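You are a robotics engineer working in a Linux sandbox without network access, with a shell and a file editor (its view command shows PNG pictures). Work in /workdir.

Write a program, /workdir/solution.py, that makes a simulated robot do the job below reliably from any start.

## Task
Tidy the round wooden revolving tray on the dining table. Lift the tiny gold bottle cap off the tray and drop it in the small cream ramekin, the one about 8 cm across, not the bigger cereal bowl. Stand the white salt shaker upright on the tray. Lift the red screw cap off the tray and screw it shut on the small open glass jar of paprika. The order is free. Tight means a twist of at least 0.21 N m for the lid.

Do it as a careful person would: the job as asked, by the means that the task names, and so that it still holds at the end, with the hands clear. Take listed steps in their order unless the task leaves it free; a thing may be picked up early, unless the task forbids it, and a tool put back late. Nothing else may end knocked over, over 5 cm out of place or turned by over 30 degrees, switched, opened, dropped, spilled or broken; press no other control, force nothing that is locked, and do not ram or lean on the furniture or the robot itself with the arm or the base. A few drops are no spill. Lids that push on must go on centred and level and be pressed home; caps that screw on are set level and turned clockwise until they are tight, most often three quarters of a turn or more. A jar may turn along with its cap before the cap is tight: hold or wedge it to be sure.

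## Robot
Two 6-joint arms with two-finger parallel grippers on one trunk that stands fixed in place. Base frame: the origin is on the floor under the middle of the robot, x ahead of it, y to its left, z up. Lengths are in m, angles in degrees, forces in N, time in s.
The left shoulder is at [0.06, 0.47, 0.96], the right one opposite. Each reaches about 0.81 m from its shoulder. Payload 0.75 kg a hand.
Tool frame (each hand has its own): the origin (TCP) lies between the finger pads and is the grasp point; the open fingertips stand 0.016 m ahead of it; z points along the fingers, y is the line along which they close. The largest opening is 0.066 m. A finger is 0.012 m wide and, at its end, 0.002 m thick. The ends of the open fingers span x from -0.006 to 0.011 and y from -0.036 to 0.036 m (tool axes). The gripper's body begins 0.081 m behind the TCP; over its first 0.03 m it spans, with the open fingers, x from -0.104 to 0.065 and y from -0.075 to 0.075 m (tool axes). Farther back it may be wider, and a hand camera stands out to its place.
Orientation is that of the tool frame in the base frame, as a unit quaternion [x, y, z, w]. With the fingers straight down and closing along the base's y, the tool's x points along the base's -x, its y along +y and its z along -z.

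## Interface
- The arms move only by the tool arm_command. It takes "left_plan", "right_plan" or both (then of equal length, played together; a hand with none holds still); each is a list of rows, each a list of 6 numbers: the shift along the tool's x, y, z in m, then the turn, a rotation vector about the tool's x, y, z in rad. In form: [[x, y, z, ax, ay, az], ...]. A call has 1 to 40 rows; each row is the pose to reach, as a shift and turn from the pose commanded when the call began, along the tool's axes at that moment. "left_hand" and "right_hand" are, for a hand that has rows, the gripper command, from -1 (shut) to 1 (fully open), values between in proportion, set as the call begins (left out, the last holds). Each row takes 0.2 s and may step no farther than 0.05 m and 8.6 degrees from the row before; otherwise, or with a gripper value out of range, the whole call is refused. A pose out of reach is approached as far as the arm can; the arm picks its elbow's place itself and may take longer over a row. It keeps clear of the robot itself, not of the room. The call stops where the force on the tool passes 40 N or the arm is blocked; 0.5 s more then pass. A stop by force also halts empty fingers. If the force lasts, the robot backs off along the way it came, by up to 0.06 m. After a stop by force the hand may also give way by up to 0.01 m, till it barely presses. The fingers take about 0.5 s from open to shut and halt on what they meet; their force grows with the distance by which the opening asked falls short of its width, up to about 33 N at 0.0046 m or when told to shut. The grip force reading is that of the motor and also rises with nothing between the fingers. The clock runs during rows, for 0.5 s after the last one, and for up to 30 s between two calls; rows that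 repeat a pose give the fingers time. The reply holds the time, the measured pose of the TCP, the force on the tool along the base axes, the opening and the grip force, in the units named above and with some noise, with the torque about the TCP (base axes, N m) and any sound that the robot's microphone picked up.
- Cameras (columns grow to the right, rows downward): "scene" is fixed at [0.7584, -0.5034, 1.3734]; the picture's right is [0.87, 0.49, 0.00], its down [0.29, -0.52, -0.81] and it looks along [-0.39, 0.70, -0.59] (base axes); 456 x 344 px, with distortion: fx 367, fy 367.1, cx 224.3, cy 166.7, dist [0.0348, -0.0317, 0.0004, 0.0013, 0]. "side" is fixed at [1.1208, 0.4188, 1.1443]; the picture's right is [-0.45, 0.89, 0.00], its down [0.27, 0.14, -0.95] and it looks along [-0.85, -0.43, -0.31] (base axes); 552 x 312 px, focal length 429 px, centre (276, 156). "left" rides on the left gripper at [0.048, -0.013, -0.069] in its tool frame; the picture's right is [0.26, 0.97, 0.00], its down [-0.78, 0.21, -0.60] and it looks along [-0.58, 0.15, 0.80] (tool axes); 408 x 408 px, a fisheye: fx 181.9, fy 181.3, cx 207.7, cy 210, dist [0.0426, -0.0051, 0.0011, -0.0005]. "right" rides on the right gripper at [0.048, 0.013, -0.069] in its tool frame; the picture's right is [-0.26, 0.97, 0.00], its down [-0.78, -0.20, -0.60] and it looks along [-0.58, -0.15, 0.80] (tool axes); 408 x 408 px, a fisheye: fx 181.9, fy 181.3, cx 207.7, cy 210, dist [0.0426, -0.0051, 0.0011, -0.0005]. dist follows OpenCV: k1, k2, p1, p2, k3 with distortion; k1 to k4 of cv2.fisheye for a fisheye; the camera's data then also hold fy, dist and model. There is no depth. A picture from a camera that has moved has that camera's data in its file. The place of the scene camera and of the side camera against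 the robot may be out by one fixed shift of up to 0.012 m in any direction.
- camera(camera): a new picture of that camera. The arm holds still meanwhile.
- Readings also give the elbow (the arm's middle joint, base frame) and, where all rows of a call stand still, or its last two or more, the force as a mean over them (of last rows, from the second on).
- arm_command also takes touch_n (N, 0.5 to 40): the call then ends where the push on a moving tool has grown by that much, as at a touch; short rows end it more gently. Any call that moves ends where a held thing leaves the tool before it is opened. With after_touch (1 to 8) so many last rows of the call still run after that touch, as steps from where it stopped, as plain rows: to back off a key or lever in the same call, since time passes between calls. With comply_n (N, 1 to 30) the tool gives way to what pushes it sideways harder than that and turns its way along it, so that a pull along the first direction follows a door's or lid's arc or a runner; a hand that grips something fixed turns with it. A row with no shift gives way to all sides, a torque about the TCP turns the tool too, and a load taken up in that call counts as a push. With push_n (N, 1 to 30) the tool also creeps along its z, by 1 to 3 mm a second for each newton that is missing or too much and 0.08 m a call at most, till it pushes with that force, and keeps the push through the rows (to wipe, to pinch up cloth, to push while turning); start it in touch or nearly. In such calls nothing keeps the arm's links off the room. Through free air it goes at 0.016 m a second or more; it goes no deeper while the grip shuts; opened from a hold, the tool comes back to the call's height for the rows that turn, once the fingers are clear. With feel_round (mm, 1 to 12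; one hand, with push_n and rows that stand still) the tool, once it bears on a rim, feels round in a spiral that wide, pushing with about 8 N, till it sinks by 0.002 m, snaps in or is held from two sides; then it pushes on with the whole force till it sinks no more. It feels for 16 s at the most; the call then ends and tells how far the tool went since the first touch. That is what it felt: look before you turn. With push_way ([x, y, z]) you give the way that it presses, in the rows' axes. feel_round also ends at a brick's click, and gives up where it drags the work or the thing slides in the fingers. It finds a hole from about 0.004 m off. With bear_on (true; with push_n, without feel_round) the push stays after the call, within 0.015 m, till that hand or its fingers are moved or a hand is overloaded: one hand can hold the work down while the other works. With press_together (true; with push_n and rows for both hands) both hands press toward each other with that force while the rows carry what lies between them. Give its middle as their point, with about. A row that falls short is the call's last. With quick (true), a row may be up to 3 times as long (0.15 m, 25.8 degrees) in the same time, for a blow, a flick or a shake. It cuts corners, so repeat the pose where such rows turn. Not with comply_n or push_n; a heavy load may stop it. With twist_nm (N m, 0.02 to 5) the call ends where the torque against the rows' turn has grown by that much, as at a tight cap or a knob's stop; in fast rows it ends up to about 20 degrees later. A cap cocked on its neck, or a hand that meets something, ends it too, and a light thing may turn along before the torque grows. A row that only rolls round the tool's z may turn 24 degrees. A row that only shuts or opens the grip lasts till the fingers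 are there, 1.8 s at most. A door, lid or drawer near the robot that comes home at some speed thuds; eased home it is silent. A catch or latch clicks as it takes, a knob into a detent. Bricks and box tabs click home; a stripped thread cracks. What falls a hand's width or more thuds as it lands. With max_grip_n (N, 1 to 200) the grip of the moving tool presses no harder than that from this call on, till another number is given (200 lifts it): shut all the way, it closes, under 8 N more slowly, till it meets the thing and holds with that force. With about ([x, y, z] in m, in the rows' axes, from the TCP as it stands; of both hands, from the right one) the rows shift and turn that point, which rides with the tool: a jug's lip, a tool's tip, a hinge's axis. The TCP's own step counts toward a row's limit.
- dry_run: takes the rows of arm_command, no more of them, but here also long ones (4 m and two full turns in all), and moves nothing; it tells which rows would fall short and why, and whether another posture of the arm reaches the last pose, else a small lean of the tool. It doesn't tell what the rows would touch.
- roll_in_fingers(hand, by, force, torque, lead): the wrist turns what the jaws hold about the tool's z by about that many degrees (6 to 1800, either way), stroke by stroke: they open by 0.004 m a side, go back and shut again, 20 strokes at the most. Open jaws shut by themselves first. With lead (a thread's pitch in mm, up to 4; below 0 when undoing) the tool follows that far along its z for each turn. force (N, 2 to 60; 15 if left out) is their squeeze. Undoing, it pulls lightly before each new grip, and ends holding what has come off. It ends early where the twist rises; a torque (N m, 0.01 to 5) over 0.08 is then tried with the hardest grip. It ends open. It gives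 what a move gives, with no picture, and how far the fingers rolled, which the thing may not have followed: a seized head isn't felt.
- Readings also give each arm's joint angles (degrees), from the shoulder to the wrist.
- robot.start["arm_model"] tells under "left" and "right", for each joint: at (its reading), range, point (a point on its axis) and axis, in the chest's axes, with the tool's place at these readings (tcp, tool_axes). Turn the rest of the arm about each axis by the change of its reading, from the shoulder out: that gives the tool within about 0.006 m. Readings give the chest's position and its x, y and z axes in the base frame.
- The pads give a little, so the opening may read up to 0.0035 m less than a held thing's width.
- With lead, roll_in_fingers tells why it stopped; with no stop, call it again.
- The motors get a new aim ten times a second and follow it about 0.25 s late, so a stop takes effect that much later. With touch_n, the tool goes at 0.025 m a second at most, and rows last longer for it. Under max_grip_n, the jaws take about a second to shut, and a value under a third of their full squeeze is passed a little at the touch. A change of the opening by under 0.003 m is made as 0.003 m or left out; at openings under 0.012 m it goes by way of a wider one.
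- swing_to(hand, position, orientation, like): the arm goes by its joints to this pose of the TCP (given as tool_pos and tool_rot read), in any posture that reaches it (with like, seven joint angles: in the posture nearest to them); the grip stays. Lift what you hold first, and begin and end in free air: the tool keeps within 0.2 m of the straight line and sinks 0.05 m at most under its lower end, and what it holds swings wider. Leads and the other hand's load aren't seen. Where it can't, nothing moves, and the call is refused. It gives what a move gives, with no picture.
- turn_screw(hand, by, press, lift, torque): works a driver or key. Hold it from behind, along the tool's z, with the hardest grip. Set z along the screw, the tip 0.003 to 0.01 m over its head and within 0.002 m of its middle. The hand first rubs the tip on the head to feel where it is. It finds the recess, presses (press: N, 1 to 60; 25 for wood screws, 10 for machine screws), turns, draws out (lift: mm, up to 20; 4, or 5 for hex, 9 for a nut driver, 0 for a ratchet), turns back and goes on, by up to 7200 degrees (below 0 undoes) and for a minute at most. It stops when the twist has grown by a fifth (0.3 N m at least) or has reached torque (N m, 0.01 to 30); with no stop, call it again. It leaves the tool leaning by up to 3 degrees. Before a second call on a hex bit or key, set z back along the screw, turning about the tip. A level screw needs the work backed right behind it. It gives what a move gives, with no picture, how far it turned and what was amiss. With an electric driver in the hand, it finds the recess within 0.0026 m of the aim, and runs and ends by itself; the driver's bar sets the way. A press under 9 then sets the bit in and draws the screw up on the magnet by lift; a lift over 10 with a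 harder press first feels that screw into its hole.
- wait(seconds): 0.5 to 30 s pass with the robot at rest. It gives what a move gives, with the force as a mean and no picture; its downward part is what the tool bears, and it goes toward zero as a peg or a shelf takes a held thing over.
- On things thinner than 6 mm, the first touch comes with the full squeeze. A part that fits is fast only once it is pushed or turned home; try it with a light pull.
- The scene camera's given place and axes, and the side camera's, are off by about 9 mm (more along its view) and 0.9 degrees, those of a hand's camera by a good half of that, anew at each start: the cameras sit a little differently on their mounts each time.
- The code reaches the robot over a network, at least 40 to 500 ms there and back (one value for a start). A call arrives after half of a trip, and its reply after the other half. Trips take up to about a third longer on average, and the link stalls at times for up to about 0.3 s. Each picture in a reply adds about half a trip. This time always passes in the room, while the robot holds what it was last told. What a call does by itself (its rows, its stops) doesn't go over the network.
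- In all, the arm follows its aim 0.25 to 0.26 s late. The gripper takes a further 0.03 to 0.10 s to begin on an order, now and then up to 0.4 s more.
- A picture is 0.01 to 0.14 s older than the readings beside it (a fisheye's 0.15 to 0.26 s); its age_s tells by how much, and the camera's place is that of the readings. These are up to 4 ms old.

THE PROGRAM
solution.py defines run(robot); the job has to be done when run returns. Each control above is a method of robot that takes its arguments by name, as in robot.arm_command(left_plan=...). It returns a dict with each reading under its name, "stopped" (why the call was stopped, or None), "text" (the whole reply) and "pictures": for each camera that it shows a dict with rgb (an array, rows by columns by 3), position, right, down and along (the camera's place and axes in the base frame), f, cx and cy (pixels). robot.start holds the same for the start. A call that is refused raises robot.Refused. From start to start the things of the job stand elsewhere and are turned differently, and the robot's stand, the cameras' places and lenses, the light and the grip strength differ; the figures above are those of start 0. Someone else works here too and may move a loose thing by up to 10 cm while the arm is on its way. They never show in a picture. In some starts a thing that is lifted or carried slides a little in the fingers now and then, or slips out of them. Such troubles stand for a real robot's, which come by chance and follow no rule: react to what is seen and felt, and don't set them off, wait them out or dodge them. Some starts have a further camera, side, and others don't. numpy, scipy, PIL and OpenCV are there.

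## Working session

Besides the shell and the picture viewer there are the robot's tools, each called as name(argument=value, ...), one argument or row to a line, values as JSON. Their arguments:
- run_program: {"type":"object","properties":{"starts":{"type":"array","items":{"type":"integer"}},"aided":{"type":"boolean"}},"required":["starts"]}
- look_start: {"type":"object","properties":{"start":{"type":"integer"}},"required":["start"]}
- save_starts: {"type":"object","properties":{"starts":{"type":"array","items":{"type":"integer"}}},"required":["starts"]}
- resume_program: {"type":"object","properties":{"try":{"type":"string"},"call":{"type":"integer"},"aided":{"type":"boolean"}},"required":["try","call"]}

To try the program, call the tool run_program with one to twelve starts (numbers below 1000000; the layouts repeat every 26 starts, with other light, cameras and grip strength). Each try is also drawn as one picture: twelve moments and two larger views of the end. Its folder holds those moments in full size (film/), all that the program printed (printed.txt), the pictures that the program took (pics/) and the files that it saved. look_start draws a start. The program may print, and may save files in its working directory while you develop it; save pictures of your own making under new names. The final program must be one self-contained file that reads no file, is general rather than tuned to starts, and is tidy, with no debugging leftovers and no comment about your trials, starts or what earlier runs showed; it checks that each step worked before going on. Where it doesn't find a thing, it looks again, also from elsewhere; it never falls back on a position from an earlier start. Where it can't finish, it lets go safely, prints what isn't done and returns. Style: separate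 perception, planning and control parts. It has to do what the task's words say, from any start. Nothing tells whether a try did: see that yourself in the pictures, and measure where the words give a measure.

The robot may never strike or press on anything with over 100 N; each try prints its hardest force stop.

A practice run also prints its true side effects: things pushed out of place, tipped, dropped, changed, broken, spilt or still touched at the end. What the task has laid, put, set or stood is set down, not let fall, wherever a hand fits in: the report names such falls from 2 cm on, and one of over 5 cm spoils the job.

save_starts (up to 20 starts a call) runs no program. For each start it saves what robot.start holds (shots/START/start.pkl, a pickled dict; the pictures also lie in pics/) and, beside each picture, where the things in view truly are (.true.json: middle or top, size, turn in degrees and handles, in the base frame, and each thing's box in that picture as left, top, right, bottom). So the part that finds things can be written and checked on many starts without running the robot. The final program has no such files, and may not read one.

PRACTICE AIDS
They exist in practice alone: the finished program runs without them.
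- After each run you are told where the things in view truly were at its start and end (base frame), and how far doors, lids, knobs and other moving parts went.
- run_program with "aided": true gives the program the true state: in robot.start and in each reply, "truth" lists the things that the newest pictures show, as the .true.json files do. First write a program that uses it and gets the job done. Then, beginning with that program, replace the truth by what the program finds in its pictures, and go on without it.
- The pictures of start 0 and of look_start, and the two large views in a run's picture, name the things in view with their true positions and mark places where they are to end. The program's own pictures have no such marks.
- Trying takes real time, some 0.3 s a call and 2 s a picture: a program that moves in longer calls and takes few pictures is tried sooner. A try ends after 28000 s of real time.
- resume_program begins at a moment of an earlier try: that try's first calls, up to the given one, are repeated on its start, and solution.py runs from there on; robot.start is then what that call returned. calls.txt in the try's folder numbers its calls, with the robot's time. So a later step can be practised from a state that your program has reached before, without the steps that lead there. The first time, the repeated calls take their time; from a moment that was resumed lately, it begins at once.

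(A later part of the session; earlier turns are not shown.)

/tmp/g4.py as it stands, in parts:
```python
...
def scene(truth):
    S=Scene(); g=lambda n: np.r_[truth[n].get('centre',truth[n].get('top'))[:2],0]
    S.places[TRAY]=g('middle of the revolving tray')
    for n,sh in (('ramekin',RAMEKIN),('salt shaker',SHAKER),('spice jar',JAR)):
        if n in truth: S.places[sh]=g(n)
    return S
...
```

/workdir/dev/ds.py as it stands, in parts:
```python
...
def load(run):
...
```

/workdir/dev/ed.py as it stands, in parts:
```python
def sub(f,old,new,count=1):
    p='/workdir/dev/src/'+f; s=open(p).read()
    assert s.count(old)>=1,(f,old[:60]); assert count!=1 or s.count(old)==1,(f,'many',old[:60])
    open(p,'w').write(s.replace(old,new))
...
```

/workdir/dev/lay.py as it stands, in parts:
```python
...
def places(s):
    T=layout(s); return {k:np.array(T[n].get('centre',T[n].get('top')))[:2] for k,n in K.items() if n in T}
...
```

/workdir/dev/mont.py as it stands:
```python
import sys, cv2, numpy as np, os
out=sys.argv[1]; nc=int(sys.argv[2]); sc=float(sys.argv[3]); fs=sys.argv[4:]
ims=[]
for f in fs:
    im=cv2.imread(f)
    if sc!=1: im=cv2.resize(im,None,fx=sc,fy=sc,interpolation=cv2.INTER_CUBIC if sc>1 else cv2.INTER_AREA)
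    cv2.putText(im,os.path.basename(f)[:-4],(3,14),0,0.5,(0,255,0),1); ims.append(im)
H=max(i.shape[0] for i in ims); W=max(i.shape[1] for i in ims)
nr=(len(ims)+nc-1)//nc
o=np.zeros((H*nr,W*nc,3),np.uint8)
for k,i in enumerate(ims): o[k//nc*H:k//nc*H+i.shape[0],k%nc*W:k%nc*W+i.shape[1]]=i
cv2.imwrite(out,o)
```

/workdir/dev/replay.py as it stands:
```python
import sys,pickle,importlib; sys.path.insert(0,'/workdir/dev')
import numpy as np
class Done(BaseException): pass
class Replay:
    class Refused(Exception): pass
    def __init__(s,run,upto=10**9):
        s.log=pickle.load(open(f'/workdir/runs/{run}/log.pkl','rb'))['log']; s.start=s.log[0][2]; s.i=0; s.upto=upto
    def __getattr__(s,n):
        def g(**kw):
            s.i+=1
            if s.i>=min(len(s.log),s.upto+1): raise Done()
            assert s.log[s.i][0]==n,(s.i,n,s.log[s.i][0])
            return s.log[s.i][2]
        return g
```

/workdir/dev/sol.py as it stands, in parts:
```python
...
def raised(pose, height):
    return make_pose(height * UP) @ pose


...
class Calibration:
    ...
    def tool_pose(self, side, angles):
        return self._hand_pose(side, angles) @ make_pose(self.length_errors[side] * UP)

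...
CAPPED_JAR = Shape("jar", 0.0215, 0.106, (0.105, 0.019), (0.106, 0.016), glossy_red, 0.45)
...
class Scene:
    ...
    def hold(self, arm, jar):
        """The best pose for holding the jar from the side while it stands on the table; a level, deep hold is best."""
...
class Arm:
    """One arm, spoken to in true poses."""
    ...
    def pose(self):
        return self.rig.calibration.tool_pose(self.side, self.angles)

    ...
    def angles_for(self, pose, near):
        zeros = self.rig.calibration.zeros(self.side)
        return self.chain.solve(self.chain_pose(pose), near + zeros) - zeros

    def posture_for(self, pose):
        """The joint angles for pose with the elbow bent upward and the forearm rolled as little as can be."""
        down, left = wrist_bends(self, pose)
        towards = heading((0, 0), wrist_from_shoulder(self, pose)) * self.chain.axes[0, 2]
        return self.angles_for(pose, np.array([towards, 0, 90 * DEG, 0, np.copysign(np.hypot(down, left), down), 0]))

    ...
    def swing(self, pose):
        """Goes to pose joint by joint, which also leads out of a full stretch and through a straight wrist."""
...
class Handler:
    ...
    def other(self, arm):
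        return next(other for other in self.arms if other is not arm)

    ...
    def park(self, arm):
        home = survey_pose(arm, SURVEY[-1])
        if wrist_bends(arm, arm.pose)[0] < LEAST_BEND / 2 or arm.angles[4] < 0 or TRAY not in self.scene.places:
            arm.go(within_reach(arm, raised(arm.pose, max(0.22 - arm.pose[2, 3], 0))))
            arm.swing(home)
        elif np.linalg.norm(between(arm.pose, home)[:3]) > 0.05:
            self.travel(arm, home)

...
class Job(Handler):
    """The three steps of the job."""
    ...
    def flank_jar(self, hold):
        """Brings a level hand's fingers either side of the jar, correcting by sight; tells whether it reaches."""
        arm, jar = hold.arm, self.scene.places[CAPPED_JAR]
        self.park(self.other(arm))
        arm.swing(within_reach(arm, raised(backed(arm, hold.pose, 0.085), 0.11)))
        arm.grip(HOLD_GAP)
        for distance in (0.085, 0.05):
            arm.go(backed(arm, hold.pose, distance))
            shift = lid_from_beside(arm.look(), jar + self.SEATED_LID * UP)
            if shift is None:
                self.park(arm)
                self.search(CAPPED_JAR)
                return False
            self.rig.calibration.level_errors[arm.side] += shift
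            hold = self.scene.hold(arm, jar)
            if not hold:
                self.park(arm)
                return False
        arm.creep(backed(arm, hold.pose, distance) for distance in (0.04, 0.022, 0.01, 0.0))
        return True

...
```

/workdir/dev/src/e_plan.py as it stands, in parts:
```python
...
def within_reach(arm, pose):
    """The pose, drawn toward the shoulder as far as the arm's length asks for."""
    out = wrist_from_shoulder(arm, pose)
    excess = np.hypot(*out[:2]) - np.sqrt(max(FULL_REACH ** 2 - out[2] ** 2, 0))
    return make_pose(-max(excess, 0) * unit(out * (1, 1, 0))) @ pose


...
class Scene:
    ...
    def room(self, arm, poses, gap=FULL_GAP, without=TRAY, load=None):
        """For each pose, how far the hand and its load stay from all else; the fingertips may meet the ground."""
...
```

View /workdir/runs/061_start292/film.png

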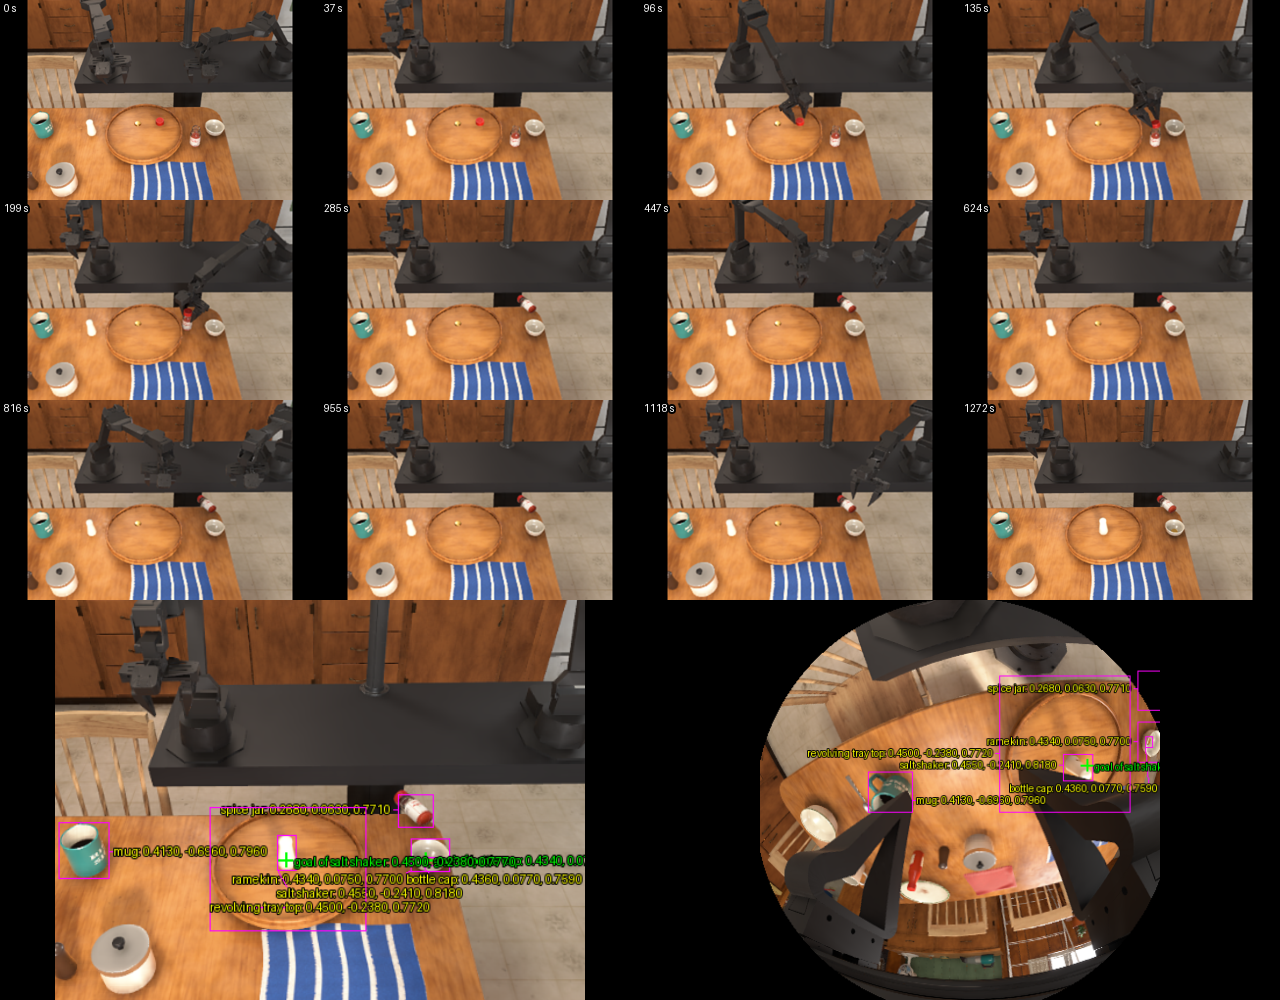

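```bash
cd /workdir; rm -f /tmp/m.png; python3 dev/mont.py /tmp/m.png 4 0.85 $(ls runs/061_start292/pics/{118,120,122,124,144,150,153,155}_*.png); sed -n '112,156p' runs/061_start292/calls.txt | cut -c1-120 | paste - - -; python3 - <<'E'
import json
for n in ('118_left','120_left','122_left','124_left','144_left','150_right','153_right','155_right'):
    j=json.load(open(f'/workdir/runs/061_start292/pics/{n}.json')); print(n,{k:j[k] for k in ('position','along')})
E
```

```text
112 200.9 s arm_command	113 202.4 s arm_command	114 204.5 s arm_command
115 206.7 s swing_to	116 208.8 s swing_to	117 210.2 s arm_command
118 212.5 s arm_command	119 212.9 s camera	120 216.1 s arm_command
121 218.5 s swing_to	122 220.9 s swing_to	123 224.7 s arm_command
124 225.0 s camera	125 226.9 s arm_command	126 229.9 s arm_command
127 230.3 s camera	128 235.5 s arm_command	129 235.9 s camera
130 239.6 s arm_command	131 239.9 s camera	132 242.6 s arm_command
133 244.1 s arm_command	134 244.4 s camera	135 248.4 s arm_command
136 249.9 s arm_command	137 252.3 s arm_command	138 252.7 s camera
139 253.2 s camera	140 256.3 s arm_command	141 256.6 s camera
142 257.1 s camera	143 261.0 s arm_command	144 261.3 s camera
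145 261.8 s camera	146 264.3 s arm_command	147 264.6 s camera
148 265.1 s camera	149 268.1 s arm_command	150 268.5 s camera
151 269.0 s camera	152 272.0 s arm_command	153 272.3 s camera
154 272.9 s camera	155 276.1 s arm_command	156 276.5 s camera
118_left {'position': [0.4274, 0.0506, 0.9572], 'along': [0.6339, -0.4877, -0.6002]}
120_left {'position': [0.4221, 0.0534, 0.9178], 'along': [0.6282, -0.4895, -0.6047]}
122_left {'position': [0.4252, 0.0502, 0.9042], 'along': [0.6338, -0.4976, -0.5923]}
124_left {'position': [0.4281, 0.0475, 0.8848], 'along': [0.6298, -0.4951, -0.5985]}
144_left {'position': [0.2881, 0.0531, 0.8126], 'along': [0.6886, -0.5421, 0.4817]}
150_right {'position': [0.3654, -0.072, 1.0152], 'along': [0.5219, 0.3008, -0.7982]}
153_right {'position': [0.4191, -0.0898, 1.022], 'along': [-0.1411, 0.5205, -0.8421]}
155_right {'position': [0.3633, -0.0168, 1.0142], 'along': [0.5656, -0.3807, -0.7315]}
```

View /tmp/m.png

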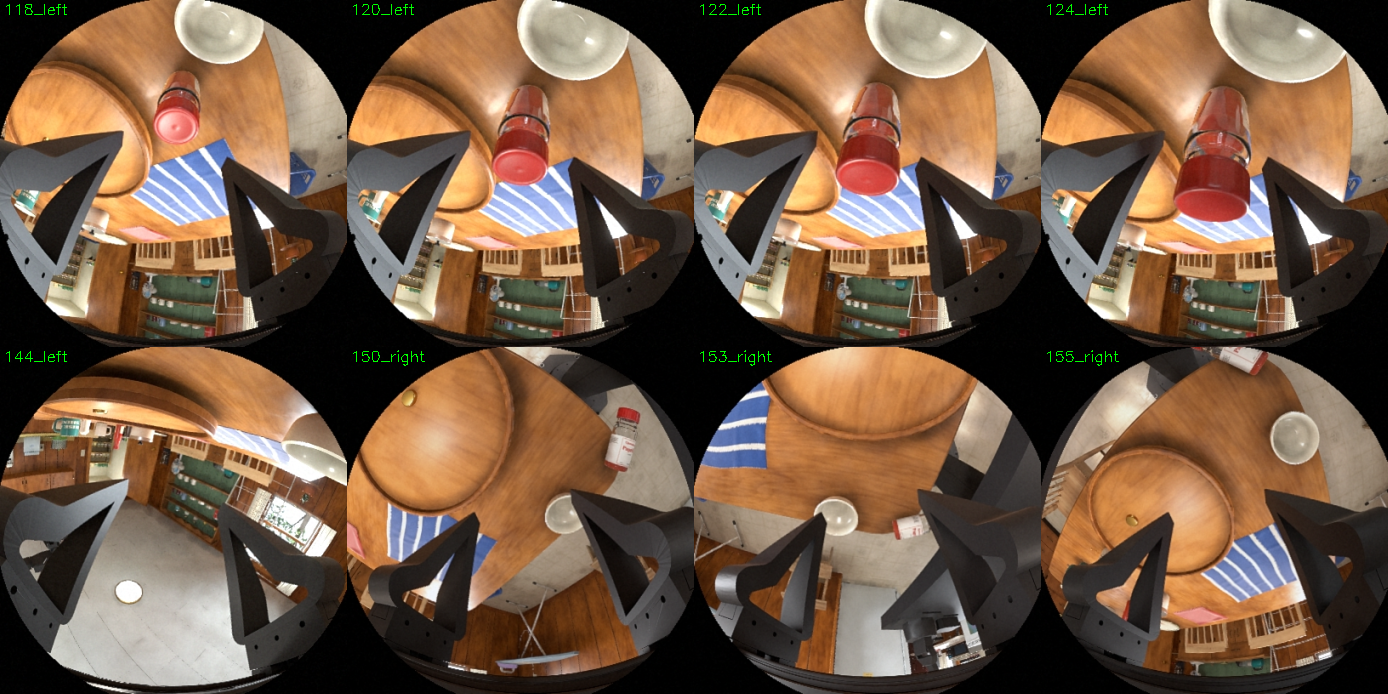

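```bash
cd /workdir; sed -n '92,119p' runs/061_start292/calls.txt | paste - - - -; cat > solution.py <<'E'
def run(robot):
    s = robot.start
    print({k: s[k] for k in s if k.startswith('left_') and 'joint' not in k}, s.get('stopped'), s.get('sound'))
    for cam in ('scene', 'side', 'left'):
        r = robot.camera(camera=cam)
        for t in r.get('truth') or []:
            if t['name'] in ('spice jar', 'lid'):
                print(cam, {k: v for k, v in t.items() if k not in ('box', 'handles')})
E
```

```text
92 167.7 s camera	93 172.6 s arm_command	94 174.1 s arm_command	95 178.2 s arm_command
96 178.5 s camera	97 180.7 s arm_command	98 181.0 s camera	99 182.6 s arm_command
100 183.0 s camera	101 184.8 s arm_command	102 185.2 s camera	103 186.8 s arm_command
104 188.3 s arm_command	105 189.7 s arm_command	106 191.2 s arm_command	107 194.9 s arm_command
108 196.2 s arm_command	109 197.4 s arm_command	110 198.6 s arm_command	111 199.9 s arm_command
112 200.9 s arm_command	113 202.4 s arm_command	114 204.5 s arm_command	115 206.7 s swing_to
116 208.8 s swing_to	117 210.2 s arm_command	118 212.5 s arm_command	119 212.9 s camera
```

resume_program(
  try="061_start292",
  call=111,
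  aided=true,
)

```text
start 292: the program ran to its end; ended at 202 s after 3 calls; force stops 0; side effects: spice jar is still touched; picture: runs/062_start292/film.png
truly, at the start (base frame, m): bottle cap middle [0.405, -0.269, 0.78], turned 30.0 degrees; ramekin middle [0.434, 0.075, 0.77], turned -170.0 degrees; salt shaker middle [0.436, -0.476, 0.791], turned -126.0 degrees; middle of the revolving tray top [0.45, -0.238, 0.777], turned 0.0 degrees; spice jar middle [0.501, -0.018, 0.8], turned 68.0 degrees; lid middle [0.4, -0.168, 0.786], turned 0.0 degrees; revolving tray top middle [0.45, -0.238, 0.772], turned to -0.0 degrees (shut 0.0, open 360.0); sugar tin lid middle [0.7, -0.528, 0.831], turned 0.0 degrees; sugar tin middle [0.7, -0.528, 0.787], turned 0.0 degrees; mug middle [0.413, -0.696, 0.796], turned -160.0 degrees
truly, at the end (base frame, m): bottle cap middle [0.404, -0.268, 0.78], turned 29.0 degrees; ramekin middle [0.434, 0.075, 0.77], turned -170.0 degrees; salt shaker middle [0.436, -0.476, 0.791], turned -126.0 degrees; middle of the revolving tray top [0.45, -0.238, 0.777], turned -1.0 degrees; spice jar middle [0.406, -0.045, 0.8], turned 64.0 degrees; lid middle [0.406, -0.045, 0.848], turned -3.0 degrees; revolving tray top middle [0.45, -0.238, 0.772], turned to -1.1 degrees (shut 0.0, open 360.0); blue dish cloth middle [0.749, -0.129, 0.751], its own corners [[0.913, -0.279, 0.751], [0.899, 0.023, 0.752], [0.595, 0.015, 0.751], [0.609, -0.287, 0.751]], 100% lying open; mug middle [0.413, -0.696, 0.796], turned -160.0 degrees
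truly, parts that move: revolving tray top turns from 0 (shut) to 360 (open) degrees: -0 at the start, -2.4 to -0 on the way, -1.1 at the end
{'left_tool_pos': [0.4072, -0.0415, 0.8137], 'left_tool_rot': [0.425, 0.892, -0.046, 0.149], 'left_force': [-0.3, -1.3, 8.1], 'left_torque': [0.43, 0.38, 0.04], 'left_finger_gap': 0.0419, 'left_grasp_force': 33.0, 'left_elbow': [0.208, 0.2401, 1.0969]} None None
scene {'name': 'spice jar', 'centre': [0.406, -0.045, 0.8], 'size': [0.043, 0.043, 0.1], 'yaw': 64.0, 'tilt': 0, 'foot_top_z': [0.75, 0.85]}
scene {'name': 'lid', 'centre': [0.406, -0.045, 0.848], 'size': [0.039, 0.039, 0.018], 'yaw': -3.0, 'tilt': 0, 'foot_top_z': [0.838, 0.857]}
side {'name': 'spice jar', 'centre': [0.406, -0.045, 0.8], 'size': [0.043, 0.043, 0.1], 'yaw': 64.0, 'tilt': 0, 'foot_top_z': [0.75, 0.85]}
side {'name': 'lid', 'centre': [0.406, -0.045, 0.848], 'size': [0.039, 0.039, 0.018], 'yaw': -3.0, 'tilt': 0, 'foot_top_z': [0.838, 0.857]}
left {'name': 'spice jar', 'centre': [0.406, -0.045, 0.8], 'size': [0.043, 0.043, 0.1], 'yaw': 64.0, 'tilt': 0, 'foot_top_z': [0.75, 0.85]}
left {'name': 'lid', 'centre': [0.406, -0.045, 0.848], 'size': [0.039, 0.039, 0.018], 'yaw': -3.0, 'tilt': 0, 'foot_top_z': [0.838, 0.857]}
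```

resume_program(
  try="061_start292",
  call=114,
  aided=true,
)

```text
start 292: the program ran to its end; ended at 206 s after 3 calls; force stops 0; side effects: none; picture: runs/063_start292/film.png
truly, at the start (base frame, m): bottle cap middle [0.405, -0.269, 0.78], turned 30.0 degrees; ramekin middle [0.434, 0.075, 0.77], turned -170.0 degrees; salt shaker middle [0.436, -0.476, 0.791], turned -126.0 degrees; middle of the revolving tray top [0.45, -0.238, 0.777], turned 0.0 degrees; spice jar middle [0.501, -0.018, 0.8], turned 68.0 degrees; lid middle [0.4, -0.168, 0.786], turned 0.0 degrees; revolving tray top middle [0.45, -0.238, 0.772], turned to -0.0 degrees (shut 0.0, open 360.0); sugar tin lid middle [0.7, -0.528, 0.831], turned 0.0 degrees; sugar tin middle [0.7, -0.528, 0.787], turned 0.0 degrees; mug middle [0.413, -0.696, 0.796], turned -160.0 degrees
truly, at the end (base frame, m): bottle cap middle [0.404, -0.268, 0.78], turned 29.0 degrees; ramekin middle [0.434, 0.075, 0.77], turned -170.0 degrees; salt shaker middle [0.436, -0.476, 0.791], turned -126.0 degrees; middle of the revolving tray top [0.45, -0.238, 0.777], turned -1.0 degrees; spice jar middle [0.407, -0.045, 0.8], turned 64.0 degrees; lid middle [0.407, -0.045, 0.847], turned -3.0 degrees; revolving tray top middle [0.45, -0.238, 0.772], turned to -1.1 degrees (shut 0.0, open 360.0); mug middle [0.413, -0.696, 0.796], turned -160.0 degrees; blue dish cloth middle [0.749, -0.129, 0.751], its own corners [[0.913, -0.279, 0.751], [0.899, 0.023, 0.752], [0.595, 0.015, 0.751], [0.609, -0.287, 0.751]], 100% lying open
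truly, parts that move: revolving tray top turns from 0 (shut) to 360 (open) degrees: -0 at the start, -1.1 to -0 on the way, -1.1 at the end
{'left_tool_pos': [0.4007, -0.0334, 0.8745], 'left_tool_rot': [0.423, 0.891, -0.045, 0.156], 'left_force': [9.2, -15.0, -4.8], 'left_torque': [-0.25, -0.26, 0.0], 'left_finger_gap': 0.0658, 'left_grasp_force': 0.0, 'left_elbow': [0.196, 0.2561, 1.1309]} None None
scene {'name': 'spice jar', 'centre': [0.407, -0.045, 0.8], 'size': [0.043, 0.043, 0.1], 'yaw': 64.0, 'tilt': 0, 'foot_top_z': [0.75, 0.85]}
scene {'name': 'lid', 'centre': [0.407, -0.045, 0.847], 'size': [0.039, 0.039, 0.018], 'yaw': -3.0, 'tilt': 0, 'foot_top_z': [0.838, 0.856]}
side {'name': 'spice jar', 'centre': [0.407, -0.045, 0.8], 'size': [0.043, 0.043, 0.1], 'yaw': 64.0, 'tilt': 0, 'foot_top_z': [0.75, 0.85]}
side {'name': 'lid', 'centre': [0.407, -0.045, 0.847], 'size': [0.039, 0.039, 0.018], 'yaw': -3.0, 'tilt': 0, 'foot_top_z': [0.838, 0.856]}
left {'name': 'spice jar', 'centre': [0.407, -0.045, 0.8], 'size': [0.043, 0.043, 0.1], 'yaw': 64.0, 'tilt': 0, 'foot_top_z': [0.75, 0.85]}
left {'name': 'lid', 'centre': [0.407, -0.045, 0.847], 'size': [0.039, 0.039, 0.018], 'yaw': -3.0, 'tilt': 0, 'foot_top_z': [0.838, 0.856]}
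```

resume_program(
  try="061_start292",
  call=116,
  aided=true,
)

```text
start 292: the program ran to its end; ended at 210 s after 3 calls; force stops 0; side effects: spice jar tipped; spice jar was pushed out of place; picture: runs/064_start292/film.png
truly, at the start (base frame, m): bottle cap middle [0.405, -0.269, 0.78], turned 30.0 degrees; ramekin middle [0.434, 0.075, 0.77], turned -170.0 degrees; salt shaker middle [0.436, -0.476, 0.791], turned -126.0 degrees; middle of the revolving tray top [0.45, -0.238, 0.777], turned 0.0 degrees; spice jar middle [0.501, -0.018, 0.8], turned 68.0 degrees; lid middle [0.4, -0.168, 0.786], turned 0.0 degrees; revolving tray top middle [0.45, -0.238, 0.772], turned to -0.0 degrees (shut 0.0, open 360.0); sugar tin lid middle [0.7, -0.528, 0.831], turned 0.0 degrees; sugar tin middle [0.7, -0.528, 0.787], turned 0.0 degrees; mug middle [0.413, -0.696, 0.796], turned -160.0 degrees
truly, at the end (base frame, m): bottle cap middle [0.405, -0.268, 0.78], turned 30.0 degrees; ramekin middle [0.434, 0.075, 0.77], turned -170.0 degrees; salt shaker middle [0.436, -0.476, 0.791], turned -126.0 degrees; middle of the revolving tray top [0.45, -0.238, 0.777], turned -1.0 degrees; spice jar middle [0.268, 0.063, 0.771], turned 120.0 degrees; lid middle [0.227, 0.04, 0.77], turned 121.0 degrees; revolving tray top middle [0.45, -0.238, 0.772], turned to -0.9 degrees (shut 0.0, open 360.0); mug middle [0.413, -0.696, 0.796], turned -160.0 degrees
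truly, parts that move: revolving tray top turns from 0 (shut) to 360 (open) degrees: -0 at the start, -1.1 to -0 on the way, -0.9 at the end
{'left_tool_pos': [0.3528, 0.0016, 0.9496], 'left_tool_rot': [0.317, 0.686, -0.229, 0.613], 'left_force': [6.6, -12.4, -8.1], 'left_torque': [0.28, 0.26, -0.15], 'left_finger_gap': 0.0658, 'left_grasp_force': 0.0, 'left_elbow': [0.134, 0.3131, 1.2119]} None None
scene {'name': 'spice jar', 'centre': [0.268, 0.063, 0.771], 'size': [0.043, 0.043, 0.1], 'yaw': 120.0, 'tilt': 91, 'foot_top_z': [0.744, 0.798]}
scene {'name': 'lid', 'centre': [0.227, 0.04, 0.77], 'size': [0.039, 0.039, 0.018], 'yaw': 121.0, 'tilt': 91, 'foot_top_z': [0.743, 0.798]}
side {'name': 'spice jar', 'centre': [0.268, 0.063, 0.771], 'size': [0.043, 0.043, 0.1], 'yaw': 120.0, 'tilt': 91, 'foot_top_z': [0.744, 0.798]}
side {'name': 'lid', 'centre': [0.227, 0.04, 0.77], 'size': [0.039, 0.039, 0.018], 'yaw': 121.0, 'tilt': 91, 'foot_top_z': [0.743, 0.798]}
left {'name': 'spice jar', 'centre': [0.268, 0.063, 0.771], 'size': [0.043, 0.043, 0.1], 'yaw': 120.0, 'tilt': 91, 'foot_top_z': [0.744, 0.798]}
left {'name': 'lid', 'centre': [0.227, 0.04, 0.77], 'size': [0.039, 0.039, 0.018], 'yaw': 121.0, 'tilt': 91, 'foot_top_z': [0.743, 0.798]}
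```

```bash
cd /workdir; grep -n "def swing" -A32 dev/src/f_ctrl.py; grep -n "def hold" -A48 dev/src/e_plan.py; grep -n "def station" -A45 dev/src/e_plan.py
```

```text
110:    def swing(self, pose):
111-        """Goes to pose joint by joint, which also leads out of a full stretch and through a straight wrist."""
112-        for angles in np.linspace(self.angles, self.posture_for(pose), 3)[1:]:
113-            aim, like = self.chain.forward(angles)[0], np.zeros(7)
114-            like[self.chain.index] = angles / DEG
115-            self.friction.head(angles - self.angles)
116-            self.rig.call("swing_to", {self: aim}, hand=self.side, position=aim[:3, 3].tolist(), like=like.tolist(),
117-                          orientation=Rotation.from_matrix(aim[:3, :3]).as_quat().tolist())
118-        self.friction.unsettle(0.3 * Friction.LAG)
119-
120-    def commands(self, poses, press):
121-        """The motor poses that bring the tool through the poses, pressing down with a force; the last joint angles."""
122-        friction, path = self.friction, [self.angles]
123-        for pose in poses:
124-            path.append(self.angles_for(pose, path[-1]))
125-        before = friction.way
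126-        offsets = [friction.offset((before + friction.head(path[1] - path[0])) / 2)]
127-        offsets += [friction.offset(friction.head(end - start)) for start, end in zip(path, path[1:])]
128-        rows = [self.chain.forward(angles + offset - press * self.chain.slopes(angles)[1][2] / self.STIFFNESS)[0]
129-                for angles, offset in zip(path, offsets)]
130-        return self._spaced(rows + rows[-1:]), path[-1]
131-
132-    def _spaced(self, commands):
133-        """The commands with more in between, so that no row is too long."""
134-        result, last = [], self.aim
135-        for command in commands:
136-            step = between(last, command)
137-            count = int(max(np.linalg.norm(step[:3]) / 0.049, np.linalg.norm(step[3:]) / (8.5 * DEG))) + 1
138-            result += [nudged(last, step * (k + 1) / count) for k in range(count)]
139-            last = command
140-        return result
141-
142-    def rows(self, commands):
598:    def hold(self, arm, jar):
599-        """The best pose for holding the jar from the side while it stands on the table; a level, deep hold is best."""
600-        poses, costs = [], []
601-        holds = ((85, 0), (82, 0), (85, 0.004), (82, 0.004), (79, 0.004))    # tilt, and how far short of the middle
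602-        for (tilt, short), yaw in itertools.product(holds, range(-48, 49, 3)):
603-            pose = hand_pose(arm, jar + self.HOLD_HEIGHT * UP, tilt * DEG, yaw * DEG) @ make_pose(-short * UP)
604-            if easy(arm, pose):
605-                poses.append(pose)
606-                costs.append(2.5 * (85 - tilt) + 0.1 * abs(yaw) + 2000 * short
607-                             + 1000 * max(0.012 - spare_reach(arm, pose), 0))
608-        if not poses:
609-            return None
610-        rooms = [self.room(arm, [backed(arm, pose, distance) for pose in poses], HOLD_GAP, CAPPED_JAR)
611-                 for distance in (0.0, 0.03)]
612-        rooms.append(hand_room(arm, poses, HOLD_GAP, self.plank - arm.reading_error(poses[np.argmin(costs)])))
613-        costs += tight_spot(np.min(rooms, axis=0))
614-        return Choice(costs.min(), arm, poses[costs.argmin()]) if np.isfinite(costs.min()) else None
615-
616-    def station(self, arms, patience):
617-        """The best hold of the jar that lets the other hand screw from straight above.
618-
619-        The detail is the place to which the jar must first be moved, if any; patience is the cost of moving it at all.
620-        """
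621-        jar, best = self.places[CAPPED_JAR], None
622-        spots = self.standing_room[self.berth(JAR, self.standing_room) > 0.011]
623-        for spot in [None] + sorted(spots, key=lambda spot: apart(spot, jar)):
624-            place, spare, cost = (jar, 0.0, 0.0) if spot is None else (spot, 0.004, patience + 100 * apart(spot, jar))
625-            if best and cost > best.cost:
626-                break
627-            for arm, holder in itertools.permutations(arms):
628-                hold = spare_reach(arm, raised(screwing_pose(arm, place, 0), 0.01)) > spare and self.hold(holder, place)
629-                if hold and not (best and cost + hold.cost > best.cost):
630-                    if spot is None or any(self.shift(mover, jar, spot) for mover in arms):
631-                        best = hold._replace(cost=cost + hold.cost, detail=spot)
632-        return best
633-
634-    # ---- strokes with the shut fingertips ----
635-
636-    def cap_stroke(self, form, arm, place):
637-        """The best pose for pressing on the bottle cap; the detail is a way that topples it or draws it clear."""
638-        top = place + form.height * UP
639-        if form is EDGEWISE_CAP:
640-            tips, ends = [top], place + np.outer((0.024, -0.024), spokes(self.headings[form]))
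641-        else:
642-            tips, ends = [top, *(top + 0.006 * spokes(np.arange(0, 360, 60) * DEG))], self.free_spots([arm], form)
643-        stances = [(tilt, yaw, lean) for tilt in np.arange(-36, 49, 12) * DEG for yaw in yaws_at(tilt)[::4]
644-                   for lean in (0, 18 * DEG, -18 * DEG)]
645-        choices = [Choice(np.abs(angles) @ (1, 0.05, 1) / DEG + 2000 * apart(tip, top), arm,
646-                          pressing_pose(arm, tip, *angles)) for tip in tips for angles in stances]
616:    def station(self, arms, patience):
617-        """The best hold of the jar that lets the other hand screw from straight above.
618-
619-        The detail is the place to which the jar must first be moved, if any; patience is the cost of moving it at all.
620-        """
621-        jar, best = self.places[CAPPED_JAR], None
622-        spots = self.standing_room[self.berth(JAR, self.standing_room) > 0.011]
623-        for spot in [None] + sorted(spots, key=lambda spot: apart(spot, jar)):
624-            place, spare, cost = (jar, 0.0, 0.0) if spot is None else (spot, 0.004, patience + 100 * apart(spot, jar))
625-            if best and cost > best.cost:
626-                break
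627-            for arm, holder in itertools.permutations(arms):
628-                hold = spare_reach(arm, raised(screwing_pose(arm, place, 0), 0.01)) > spare and self.hold(holder, place)
629-                if hold and not (best and cost + hold.cost > best.cost):
630-                    if spot is None or any(self.shift(mover, jar, spot) for mover in arms):
631-                        best = hold._replace(cost=cost + hold.cost, detail=spot)
632-        return best
633-
634-    # ---- strokes with the shut fingertips ----
635-
636-    def cap_stroke(self, form, arm, place):
637-        """The best pose for pressing on the bottle cap; the detail is a way that topples it or draws it clear."""
638-        top = place + form.height * UP
639-        if form is EDGEWISE_CAP:
640-            tips, ends = [top], place + np.outer((0.024, -0.024), spokes(self.headings[form]))
641-        else:
642-            tips, ends = [top, *(top + 0.006 * spokes(np.arange(0, 360, 60) * DEG))], self.free_spots([arm], form)
643-        stances = [(tilt, yaw, lean) for tilt in np.arange(-36, 49, 12) * DEG for yaw in yaws_at(tilt)[::4]
644-                   for lean in (0, 18 * DEG, -18 * DEG)]
645-        choices = [Choice(np.abs(angles) @ (1, 0.05, 1) / DEG + 2000 * apart(tip, top), arm,
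646-                          pressing_pose(arm, tip, *angles)) for tip in tips for angles in stances]
647-        press = cheapest(self.graded(arm, form, choices, gap=SHUT_GAP))
648-        for end in sorted(ends[ends[:, 2] == place[2]], key=lambda end: apart(end, place))[:40] if press else ():
649-            poses = line(press.pose, make_pose(end - place) @ press.pose, 0.006)
650-            berths = self.berth(form, np.linspace(place, end, 20))
651-            if (berths.min() > min(berths[0], 0) - 0.001 and easy(arm, poses[-1])
652-                    and self.room(arm, poses, SHUT_GAP, form).min() > 0.001):
653-                return press._replace(detail=poses)
654-        return None
655-
656-    def tray_stroke(self, arm, angle):
657-        """The poses in which the shut fingertips, pressed on the tray, take it round anticlockwise by angle."""
658-        tray, parts = self.places[TRAY] + TRAY_FLOOR * UP, np.linspace(0, angle, int(abs(angle) / (8 * DEG)) + 2)
659-        riders = [circle(place + shape.height * UP, share * shape.radius)
660-                  for shape, place in self.others(TRAY) if place[2] > 0 for share in (0.3, 1.0)]
661-        for radius, tilt, first in itertools.product((0.09, 0.115), tilts_to(33), np.arange(0, 360, 10) * DEG):
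```

```bash
cd /workdir; cp dev/sol_061.py solution.py; grep -n "def hand_room" -B28 -A22 dev/src/e_plan.py; grep -n "def room" -A16 dev/src/e_plan.py; grep -n "def route" -A30 dev/src/e_plan.py; sed -n 55,110p dev/src/f_ctrl.py; ls runs/*/log.pkl | wc -l
```

```text
145-    return carry(pose, list(itertools.product((-0.006, 0.006), (-gap / 2, gap / 2), [FINGERTIPS])))[:, 2].min()
146-
147-
148-def fallen_skin(place, towards):
149-    """Points all over the fallen salt shaker."""
150-    axis, aside = fallen_axis(towards), spokes(towards + np.pi / 2)
151-    ring = spokes(np.arange(0, 360, 20) * DEG)[:, :2] @ (aside, np.cross(axis, aside))
152-    return np.vstack([place + FALLEN_WAIST * UP + (height - WAIST) * axis + np.interp(height, *SHAKER_PROFILE) * ring
153-                      for height in np.arange(0.002, 0.08, 0.006)])
154-
155-
156-def hand_boxes(arm, gap):
157-    """The hand as boxes in the tool frame, each by its low and its high corner; the first four are the fingertips."""
158-    finger = np.array([[(-0.008, 0, -0.001), (0.008, 0.007, FINGERTIPS)], [(-0.013, 0, -0.012), (0.013, 0.014, -0.001)],
159-                       [(-0.020, 0, -0.030), (0.020, 0.020, -0.012)], [(-0.026, 0, -0.078), (0.026, 0.025, -0.030)]])
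160-    fingers = [(box + (0, gap / 2, 0)) * (1, mirror, 1) for box in finger for mirror in (1, -1)]
161-    body = [[(-0.022, -0.076, -0.105), (0.020, 0.076, -0.078)], [(-0.035, -0.035, -0.220), (0.030, 0.035, -0.080)],
162-            [(-0.104, -0.022, -0.135), (-0.06, 0.022, -0.095)], [(-0.114, -0.022, -0.135), (0.000, 0.022, -0.108)]]
163-    camera = np.array([(0.028, 0.002, -0.090), (0.063, 0.025, -0.068)]) * (1, -1 if arm.side == "left" else 1, 1)
164-    return np.sort(fingers + body + [camera], axis=1)
165-
166-
167-def hand_points(arm):
168-    """Points all over a hand, where it is now."""
169-    points = [list(itertools.product(*np.linspace(low, high, 5).T)) for low, high in hand_boxes(arm, arm.gap)]
170-    return carry(arm.pose, np.vstack(points))
171-
172-
173:def hand_room(arm, poses, gap, points):
174-    """For each pose, how far the hand stays from the points."""
175-    poses = np.array(poses)
176-    local = (points - poses[:, None, :3, 3]) @ poses[:, :3, :3]
177-    rooms = [np.linalg.norm(local - np.clip(local, *box), axis=-1).min(1) for box in hand_boxes(arm, gap)]
178-    return np.min(rooms, axis=0)
179-
180-
181-class Bite(NamedTuple):
182-    """How a thing is gripped."""
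183-
184-    height: float   # of the point that is gripped, above its foot
185-    point: tuple    # where that point lies in the tool frame; the very ends of the fingers stand off toward +x
186-    look: float     # from how far above the grip the hand takes its last look
187-    gap: float      # how far the fingers open
188-    width: float    # the most that they can stand apart when they hold it
189-
190-
191-BITES = {CAP: Bite(0.003, (0.003, 0, 0.013), 0.04, 0.043, 0.033),
192-         LID: Bite(0.008, (0, 0, 0.008), 0.04, SCREW_GAP, 0.043),
193-         CAPPED_JAR: Bite(0.066, (0, 0, 0), 0.09, FULL_GAP, 0.047),
194-         SHAKER: Bite(WAIST, (0, 0, 0.002), 0.11, FULL_GAP, 0.046),
195-         FALLEN_SHAKER: Bite(FALLEN_WAIST, (0, 0, 0.009), 0.07, 0.048, 0.046)}
381:    def room(self, arm, poses, gap=FULL_GAP, without=TRAY, load=None):
382-        """For each pose, how far the hand and its load stay from all else; the fingertips may meet the ground."""
383-        poses, points = np.array(poses), self._obstacles(arm, without)
384-        points = points[apart(points, poses[:, None, :3, 3]).min(0) < 0.25]
385-        corners = np.array([point for box in hand_boxes(arm, gap)[4:] for point in itertools.product(*box.T)])
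386-        corners = corners @ poses[:, :3, :3].transpose(0, 2, 1) + poses[:, None, :3, 3]
387-        rooms = [(corners[..., 2] - self.ground(corners)).min(1)]
388-        if len(points):
389-            rooms.append(hand_room(arm, poses, gap, points))
390-        if len(points) and load:
391-            offsets = points - poses[:, None, :3, 3]
392-            beside = np.linalg.norm(offsets[..., :2], axis=-1) - load.shape.radius
393-            rooms.append(np.maximum(beside, -offsets[..., 2] - load.hang - load.slack).min(1))
394-        if load:
395-            rooms.append(poses[:, 2, 3] - load.hang - load.slack - self.ground(poses[:, :3, 3]))
396-        return np.min(rooms, axis=0)
397-
403:    def route(self, arm, goal):
404-        """A clear way with one summit, from above the hand to above or below goal; a load is kept low."""
405-        poses = [arm.pose] + arc(arm, arm.pose, goal, 0.01)
406-        places = np.array([pose[:3, 3] for pose in poses])
407-        heights = np.full(len(poses), min(places[[0, -1], 2])) if arm.load else places[:, 2].copy()
408-
409-        def lifted(indices):
410-            return [within_reach(arm, raised(poses[k], heights[k] - places[k, 2])) for k in indices]
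411-
412-        blocked = np.arange(len(poses))
413-        while len(blocked):
414-            room = self.room(arm, lifted(blocked), arm.gap, load=arm.load)
415-            blocked = blocked[(room < 0.02) & (heights[blocked] < 0.25)]
416-            heights[blocked] += 0.005
417-        heights = (heights - np.maximum(apart(places[:, None], places) - 0.015, 0)).max(1)
418-        heights = np.minimum(np.maximum.accumulate(heights), np.maximum.accumulate(heights[::-1])[::-1])
419-        return lifted(range(len(poses)))
420-
421-    # ---- grips ----
422-
423-    def graded(self, arm, shape, choices, sideways=False, gap=None):
424-        """The choices for a grip that the arm can take with its wrist bent down or sideways; little room costs."""
425-        choices = [choice for choice in choices
426-                   if easy(arm, choice.pose) and wrist_bends(arm, choice.pose)[sideways] > LEAST_BEND]
427-        if not choices:
428-            return []
429-        gap = gap or BITES[shape].gap
430-        ways = [(choice.pose, raised(choice.pose, 0.03), backed(arm, choice.pose, 0.04)) for choice in choices]
431-        rooms = [self.room(arm, poses, gap, shape) for poses in zip(*ways)]
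432-        return [choice._replace(cost=choice.cost + cost + 10 * sideways, gap=gap)
433-                for choice, cost in zip(choices, tight_spot(np.min(rooms, axis=0))) if np.isfinite(cost)]
    def _reading(self, name):
        return np.array(self.rig.readings[f"{self.side}_{name}"], float)

    def _read_pose(self):
        return make_pose(self._reading("tool_pos"), Rotation.from_quat(self._reading("tool_rot")).as_matrix())

    @property
    def angles(self):
        return self.chain.blend(self._read_pose(), self._reading("joint angles")[self.chain.index] * DEG)

    @property
    def pose(self):
        return self.rig.calibration.tool_pose(self.side, self.angles)

    @property
    def shoulder(self):
        return self.chain.shoulder - self.rig.calibration.table

    @property
    def gap(self):
        return float(self._reading("finger_gap"))

    @property
    def twist(self):
        """The torque on the tool against a clockwise roll."""
        return float(-self._reading("torque") @ self.pose[:3, 2])

    def resume(self):
        """After a stop the arm is commanded to where it stands."""
        self.aim = self._read_pose()
        self.friction.unsettle(0.5 * Friction.LAG)

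    @property
    def least_slope(self):
        """How far the upper arm must rise from the shoulder, to stay off that joint's end."""
        return self.chain.least_slope - self.rig.calibration.zeros(self.side)[1] + 0.7 * DEG

    def chain_pose(self, pose):
        return self.rig.calibration.chain_pose(self.side, pose)

    def angles_for(self, pose, near):
        zeros = self.rig.calibration.zeros(self.side)
        return self.chain.solve(self.chain_pose(pose), near + zeros) - zeros

    def posture_for(self, pose):
        """The joint angles for pose with the elbow bent upward and the forearm rolled as little as can be."""
        down, left = wrist_bends(self, pose)
        towards = heading((0, 0), wrist_from_shoulder(self, pose)) * self.chain.axes[0, 2]
        return self.angles_for(pose, np.array([towards, 0, 90 * DEG, 0, np.copysign(np.hypot(down, left), down), 0]))

    def reading_error(self, pose):
        """How far from the hand's true place the motors reckon its body, at pose."""
        read = self.chain.forward(self.posture_for(pose))[0]
        return carry(read, -0.09 * UP) - self.rig.calibration.table - carry(pose, -0.09 * UP)

    def swing(self, pose):
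205
```

```bash
cd /workdir; cat > /tmp/swingroom.py <<'E'
import sys,glob,os; sys.path.insert(0,'/workdir/dev')
import numpy as np, sol_057 as S
from replay import Replay, Done
from multiprocessing import Pool
def one(run):
    out=[]; jobs=[]
    init=S.Job.__init__; swing=S.Arm.swing
    def init2(self,r): jobs.append(self); init(self,r)
    def swing2(arm,pose):
        sc=jobs[0].scene
        if S.TRAY in sc.places:
            res=[]
            for lift in (0,0.22):
                p=S.within_reach(arm,S.raised(arm.pose,max(lift-arm.pose[2,3],0))) if lift else arm.pose
                a0=arm.angles_for(p,arm.angles); a1=arm.posture_for(pose)
                poses=[S.raised(arm.rig.calibration.tool_pose(arm.side,a),-0.012*min(1,k/3)) for k,a in enumerate(np.linspace(a0,a1,40))]
                res.append(sc.room(arm,poses,arm.gap).min()*1000)
            out.append('%s %s z0=%.0f->%.0f room %.0f lifted %.0f'%(run,sys._getframe(1).f_code.co_name,arm.pose[2,3]*1000,pose[2,3]*1000,*res))
        swing(arm,pose)
    S.Job.__init__=init2; S.Arm.swing=swing2
    try: S.run(Replay(run))
    except Done: pass
    except AssertionError as e: out.append(run+' diverged')
    S.Job.__init__=init; S.Arm.swing=swing
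    return out
runs=[os.path.basename(os.path.dirname(p)) for p in sorted(glob.glob('/workdir/runs/05[568]_*/log.pkl'))]
with Pool(min(6,os.cpu_count())) as P:
    for o in P.imap(one,runs): print('\n'.join(o),flush=True)
E
OMP_NUM_THREADS=1 timeout 550 python3 /tmp/swingroom.py
```

```text
055_start11 flank_jar z0=337->225 room 94 lifted 94
055_start11 park z0=225->330 room 111 lifted 111
055_start242 flank_jar z0=334->225 room 101 lifted 101
055_start242 park z0=218->330 room 103 lifted 105
055_start254 flank_jar z0=328->225 room 107 lifted 107
055_start254 park z0=218->330 room 105 lifted 106
055_start255 flank_jar z0=334->225 room 90 lifted 90
055_start255 park z0=221->330 room 98 lifted 98
055_start256 flank_jar z0=336->225 room 100 lifted 100
055_start256 park z0=221->330 room 109 lifted 109
055_start257 flank_jar z0=333->225 room 103 lifted 103
055_start257 park z0=220->330 room 102 lifted 102
055_start258 flank_jar z0=335->225 room 102 lifted 102
055_start258 park z0=221->330 room 109 lifted 109
055_start259 flank_jar z0=334->225 room 107 lifted 107
055_start259 park z0=221->330 room 109 lifted 109
055_start260 flank_jar z0=330->225 room 104 lifted 104
055_start260 park z0=224->330 room 99 lifted 99
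055_start261 flank_jar z0=164->225 room 19 lifted 54
055_start261 park z0=218->330 room 91 lifted 93
055_start262 flank_jar z0=332->225 room 107 lifted 107
055_start262 park z0=226->330 room 113 lifted 113
055_start263 flank_jar z0=328->225 room 100 lifted 100
055_start263 park z0=221->330 room 93 lifted 93
058_start276 flank_jar z0=331->225 room 90 lifted 90
058_start276 park z0=223->330 room 92 lifted 92
```

```bash
cd /workdir; PYTHONPATH=/workdir/dev python3 - <<'E'
from ed import *
sub('g_job.py','''        arm, jar = hold.arm, self.scene.places[CAPPED_JAR]
        self.park(self.other(arm))
        arm.swing(''','''        arm, jar = hold.arm, self.scene.places[CAPPED_JAR]
        for either in self.arms:    # a swing sags on its way, so it has to begin high over the jar
            self.park(either)
        arm.swing(''')
E
dev/build.sh; diff dev/sol_061.py dev/sol.py; cp dev/devsol.py solution.py
```

```text
2098c2098,2099
<         self.park(self.other(arm))
---
>         for either in self.arms:    # a swing sags on its way, so it has to begin high over the jar
>             self.park(either)
```

run_program(
  starts=[292,261],
)

```text
start 292: the program ran to its end; ended at 497 s after 289 calls; force stops 0; side effects: none; picture: runs/065_start292/film.png
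truly, at the start (base frame, m): bottle cap middle [0.405, -0.269, 0.78], turned 30.0 degrees; ramekin middle [0.434, 0.075, 0.77], turned -170.0 degrees; salt shaker middle [0.436, -0.476, 0.791], turned -126.0 degrees; middle of the revolving tray top [0.45, -0.238, 0.777], turned 0.0 degrees; spice jar middle [0.501, -0.018, 0.8], turned 68.0 degrees; lid middle [0.4, -0.168, 0.786], turned 0.0 degrees; revolving tray top middle [0.45, -0.238, 0.772], turned to -0.0 degrees (shut 0.0, open 360.0); sugar tin lid middle [0.7, -0.528, 0.831], turned 0.0 degrees; sugar tin middle [0.7, -0.528, 0.787], turned 0.0 degrees; mug middle [0.413, -0.696, 0.796], turned -160.0 degrees
truly, at the end (base frame, m): bottle cap middle [0.435, 0.075, 0.759], turned 50.0 degrees; ramekin middle [0.434, 0.075, 0.77], turned -170.0 degrees; salt shaker middle [0.457, -0.241, 0.818], turned -95.0 degrees; middle of the revolving tray top [0.45, -0.238, 0.777], turned -1.0 degrees; spice jar middle [0.503, -0.013, 0.8], turned 66.0 degrees; mug middle [0.413, -0.696, 0.796], turned -160.0 degrees; revolving tray top middle [0.45, -0.238, 0.772], turned to -1.2 degrees (shut 0.0, open 360.0)
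truly, parts that move: revolving tray top turns from 0 (shut) to 360 (open) degrees: -0 at the start, -2.4 to -0 on the way, -1.2 at the end
calls 290 pics 53 time 497

start 261: the program ran to its end; ended at 506 s after 300 calls; force stops 0; side effects: none; picture: runs/065_start261/film.png
truly, at the start (base frame, m): bottle cap middle [0.479, -0.226, 0.78], turned 80.0 degrees; ramekin middle [0.593, 0.075, 0.77], turned -78.0 degrees; salt shaker middle [0.425, -0.412, 0.791], turned -17.0 degrees; middle of the revolving tray top [0.45, -0.194, 0.777], turned 0.0 degrees; spice jar middle [0.318, 0.059, 0.8], turned 132.0 degrees; lid middle [0.4, -0.124, 0.786], turned 0.0 degrees; revolving tray top middle [0.45, -0.194, 0.772], turned to -0.0 degrees (shut 0.0, open 360.0)
truly, at the end (base frame, m): bottle cap middle [0.596, 0.075, 0.759], turned 109.0 degrees; ramekin middle [0.593, 0.075, 0.77], turned -78.0 degrees; salt shaker middle [0.456, -0.194, 0.818], turned 8.0 degrees; middle of the revolving tray top [0.45, -0.194, 0.777], turned 5.0 degrees; spice jar middle [0.322, 0.058, 0.8], turned 131.0 degrees; mug middle [0.413, -0.696, 0.796], turned -160.0 degrees; revolving tray top middle [0.45, -0.194, 0.772], turned to 5.0 degrees (shut 0.0, open 360.0)
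truly, parts that move: revolving tray top turns from 0 (shut) to 360 (open) degrees: -0 at the start, -2.1 to 5 on the way, 5 at the end
calls 301 pics 48 time 506
```

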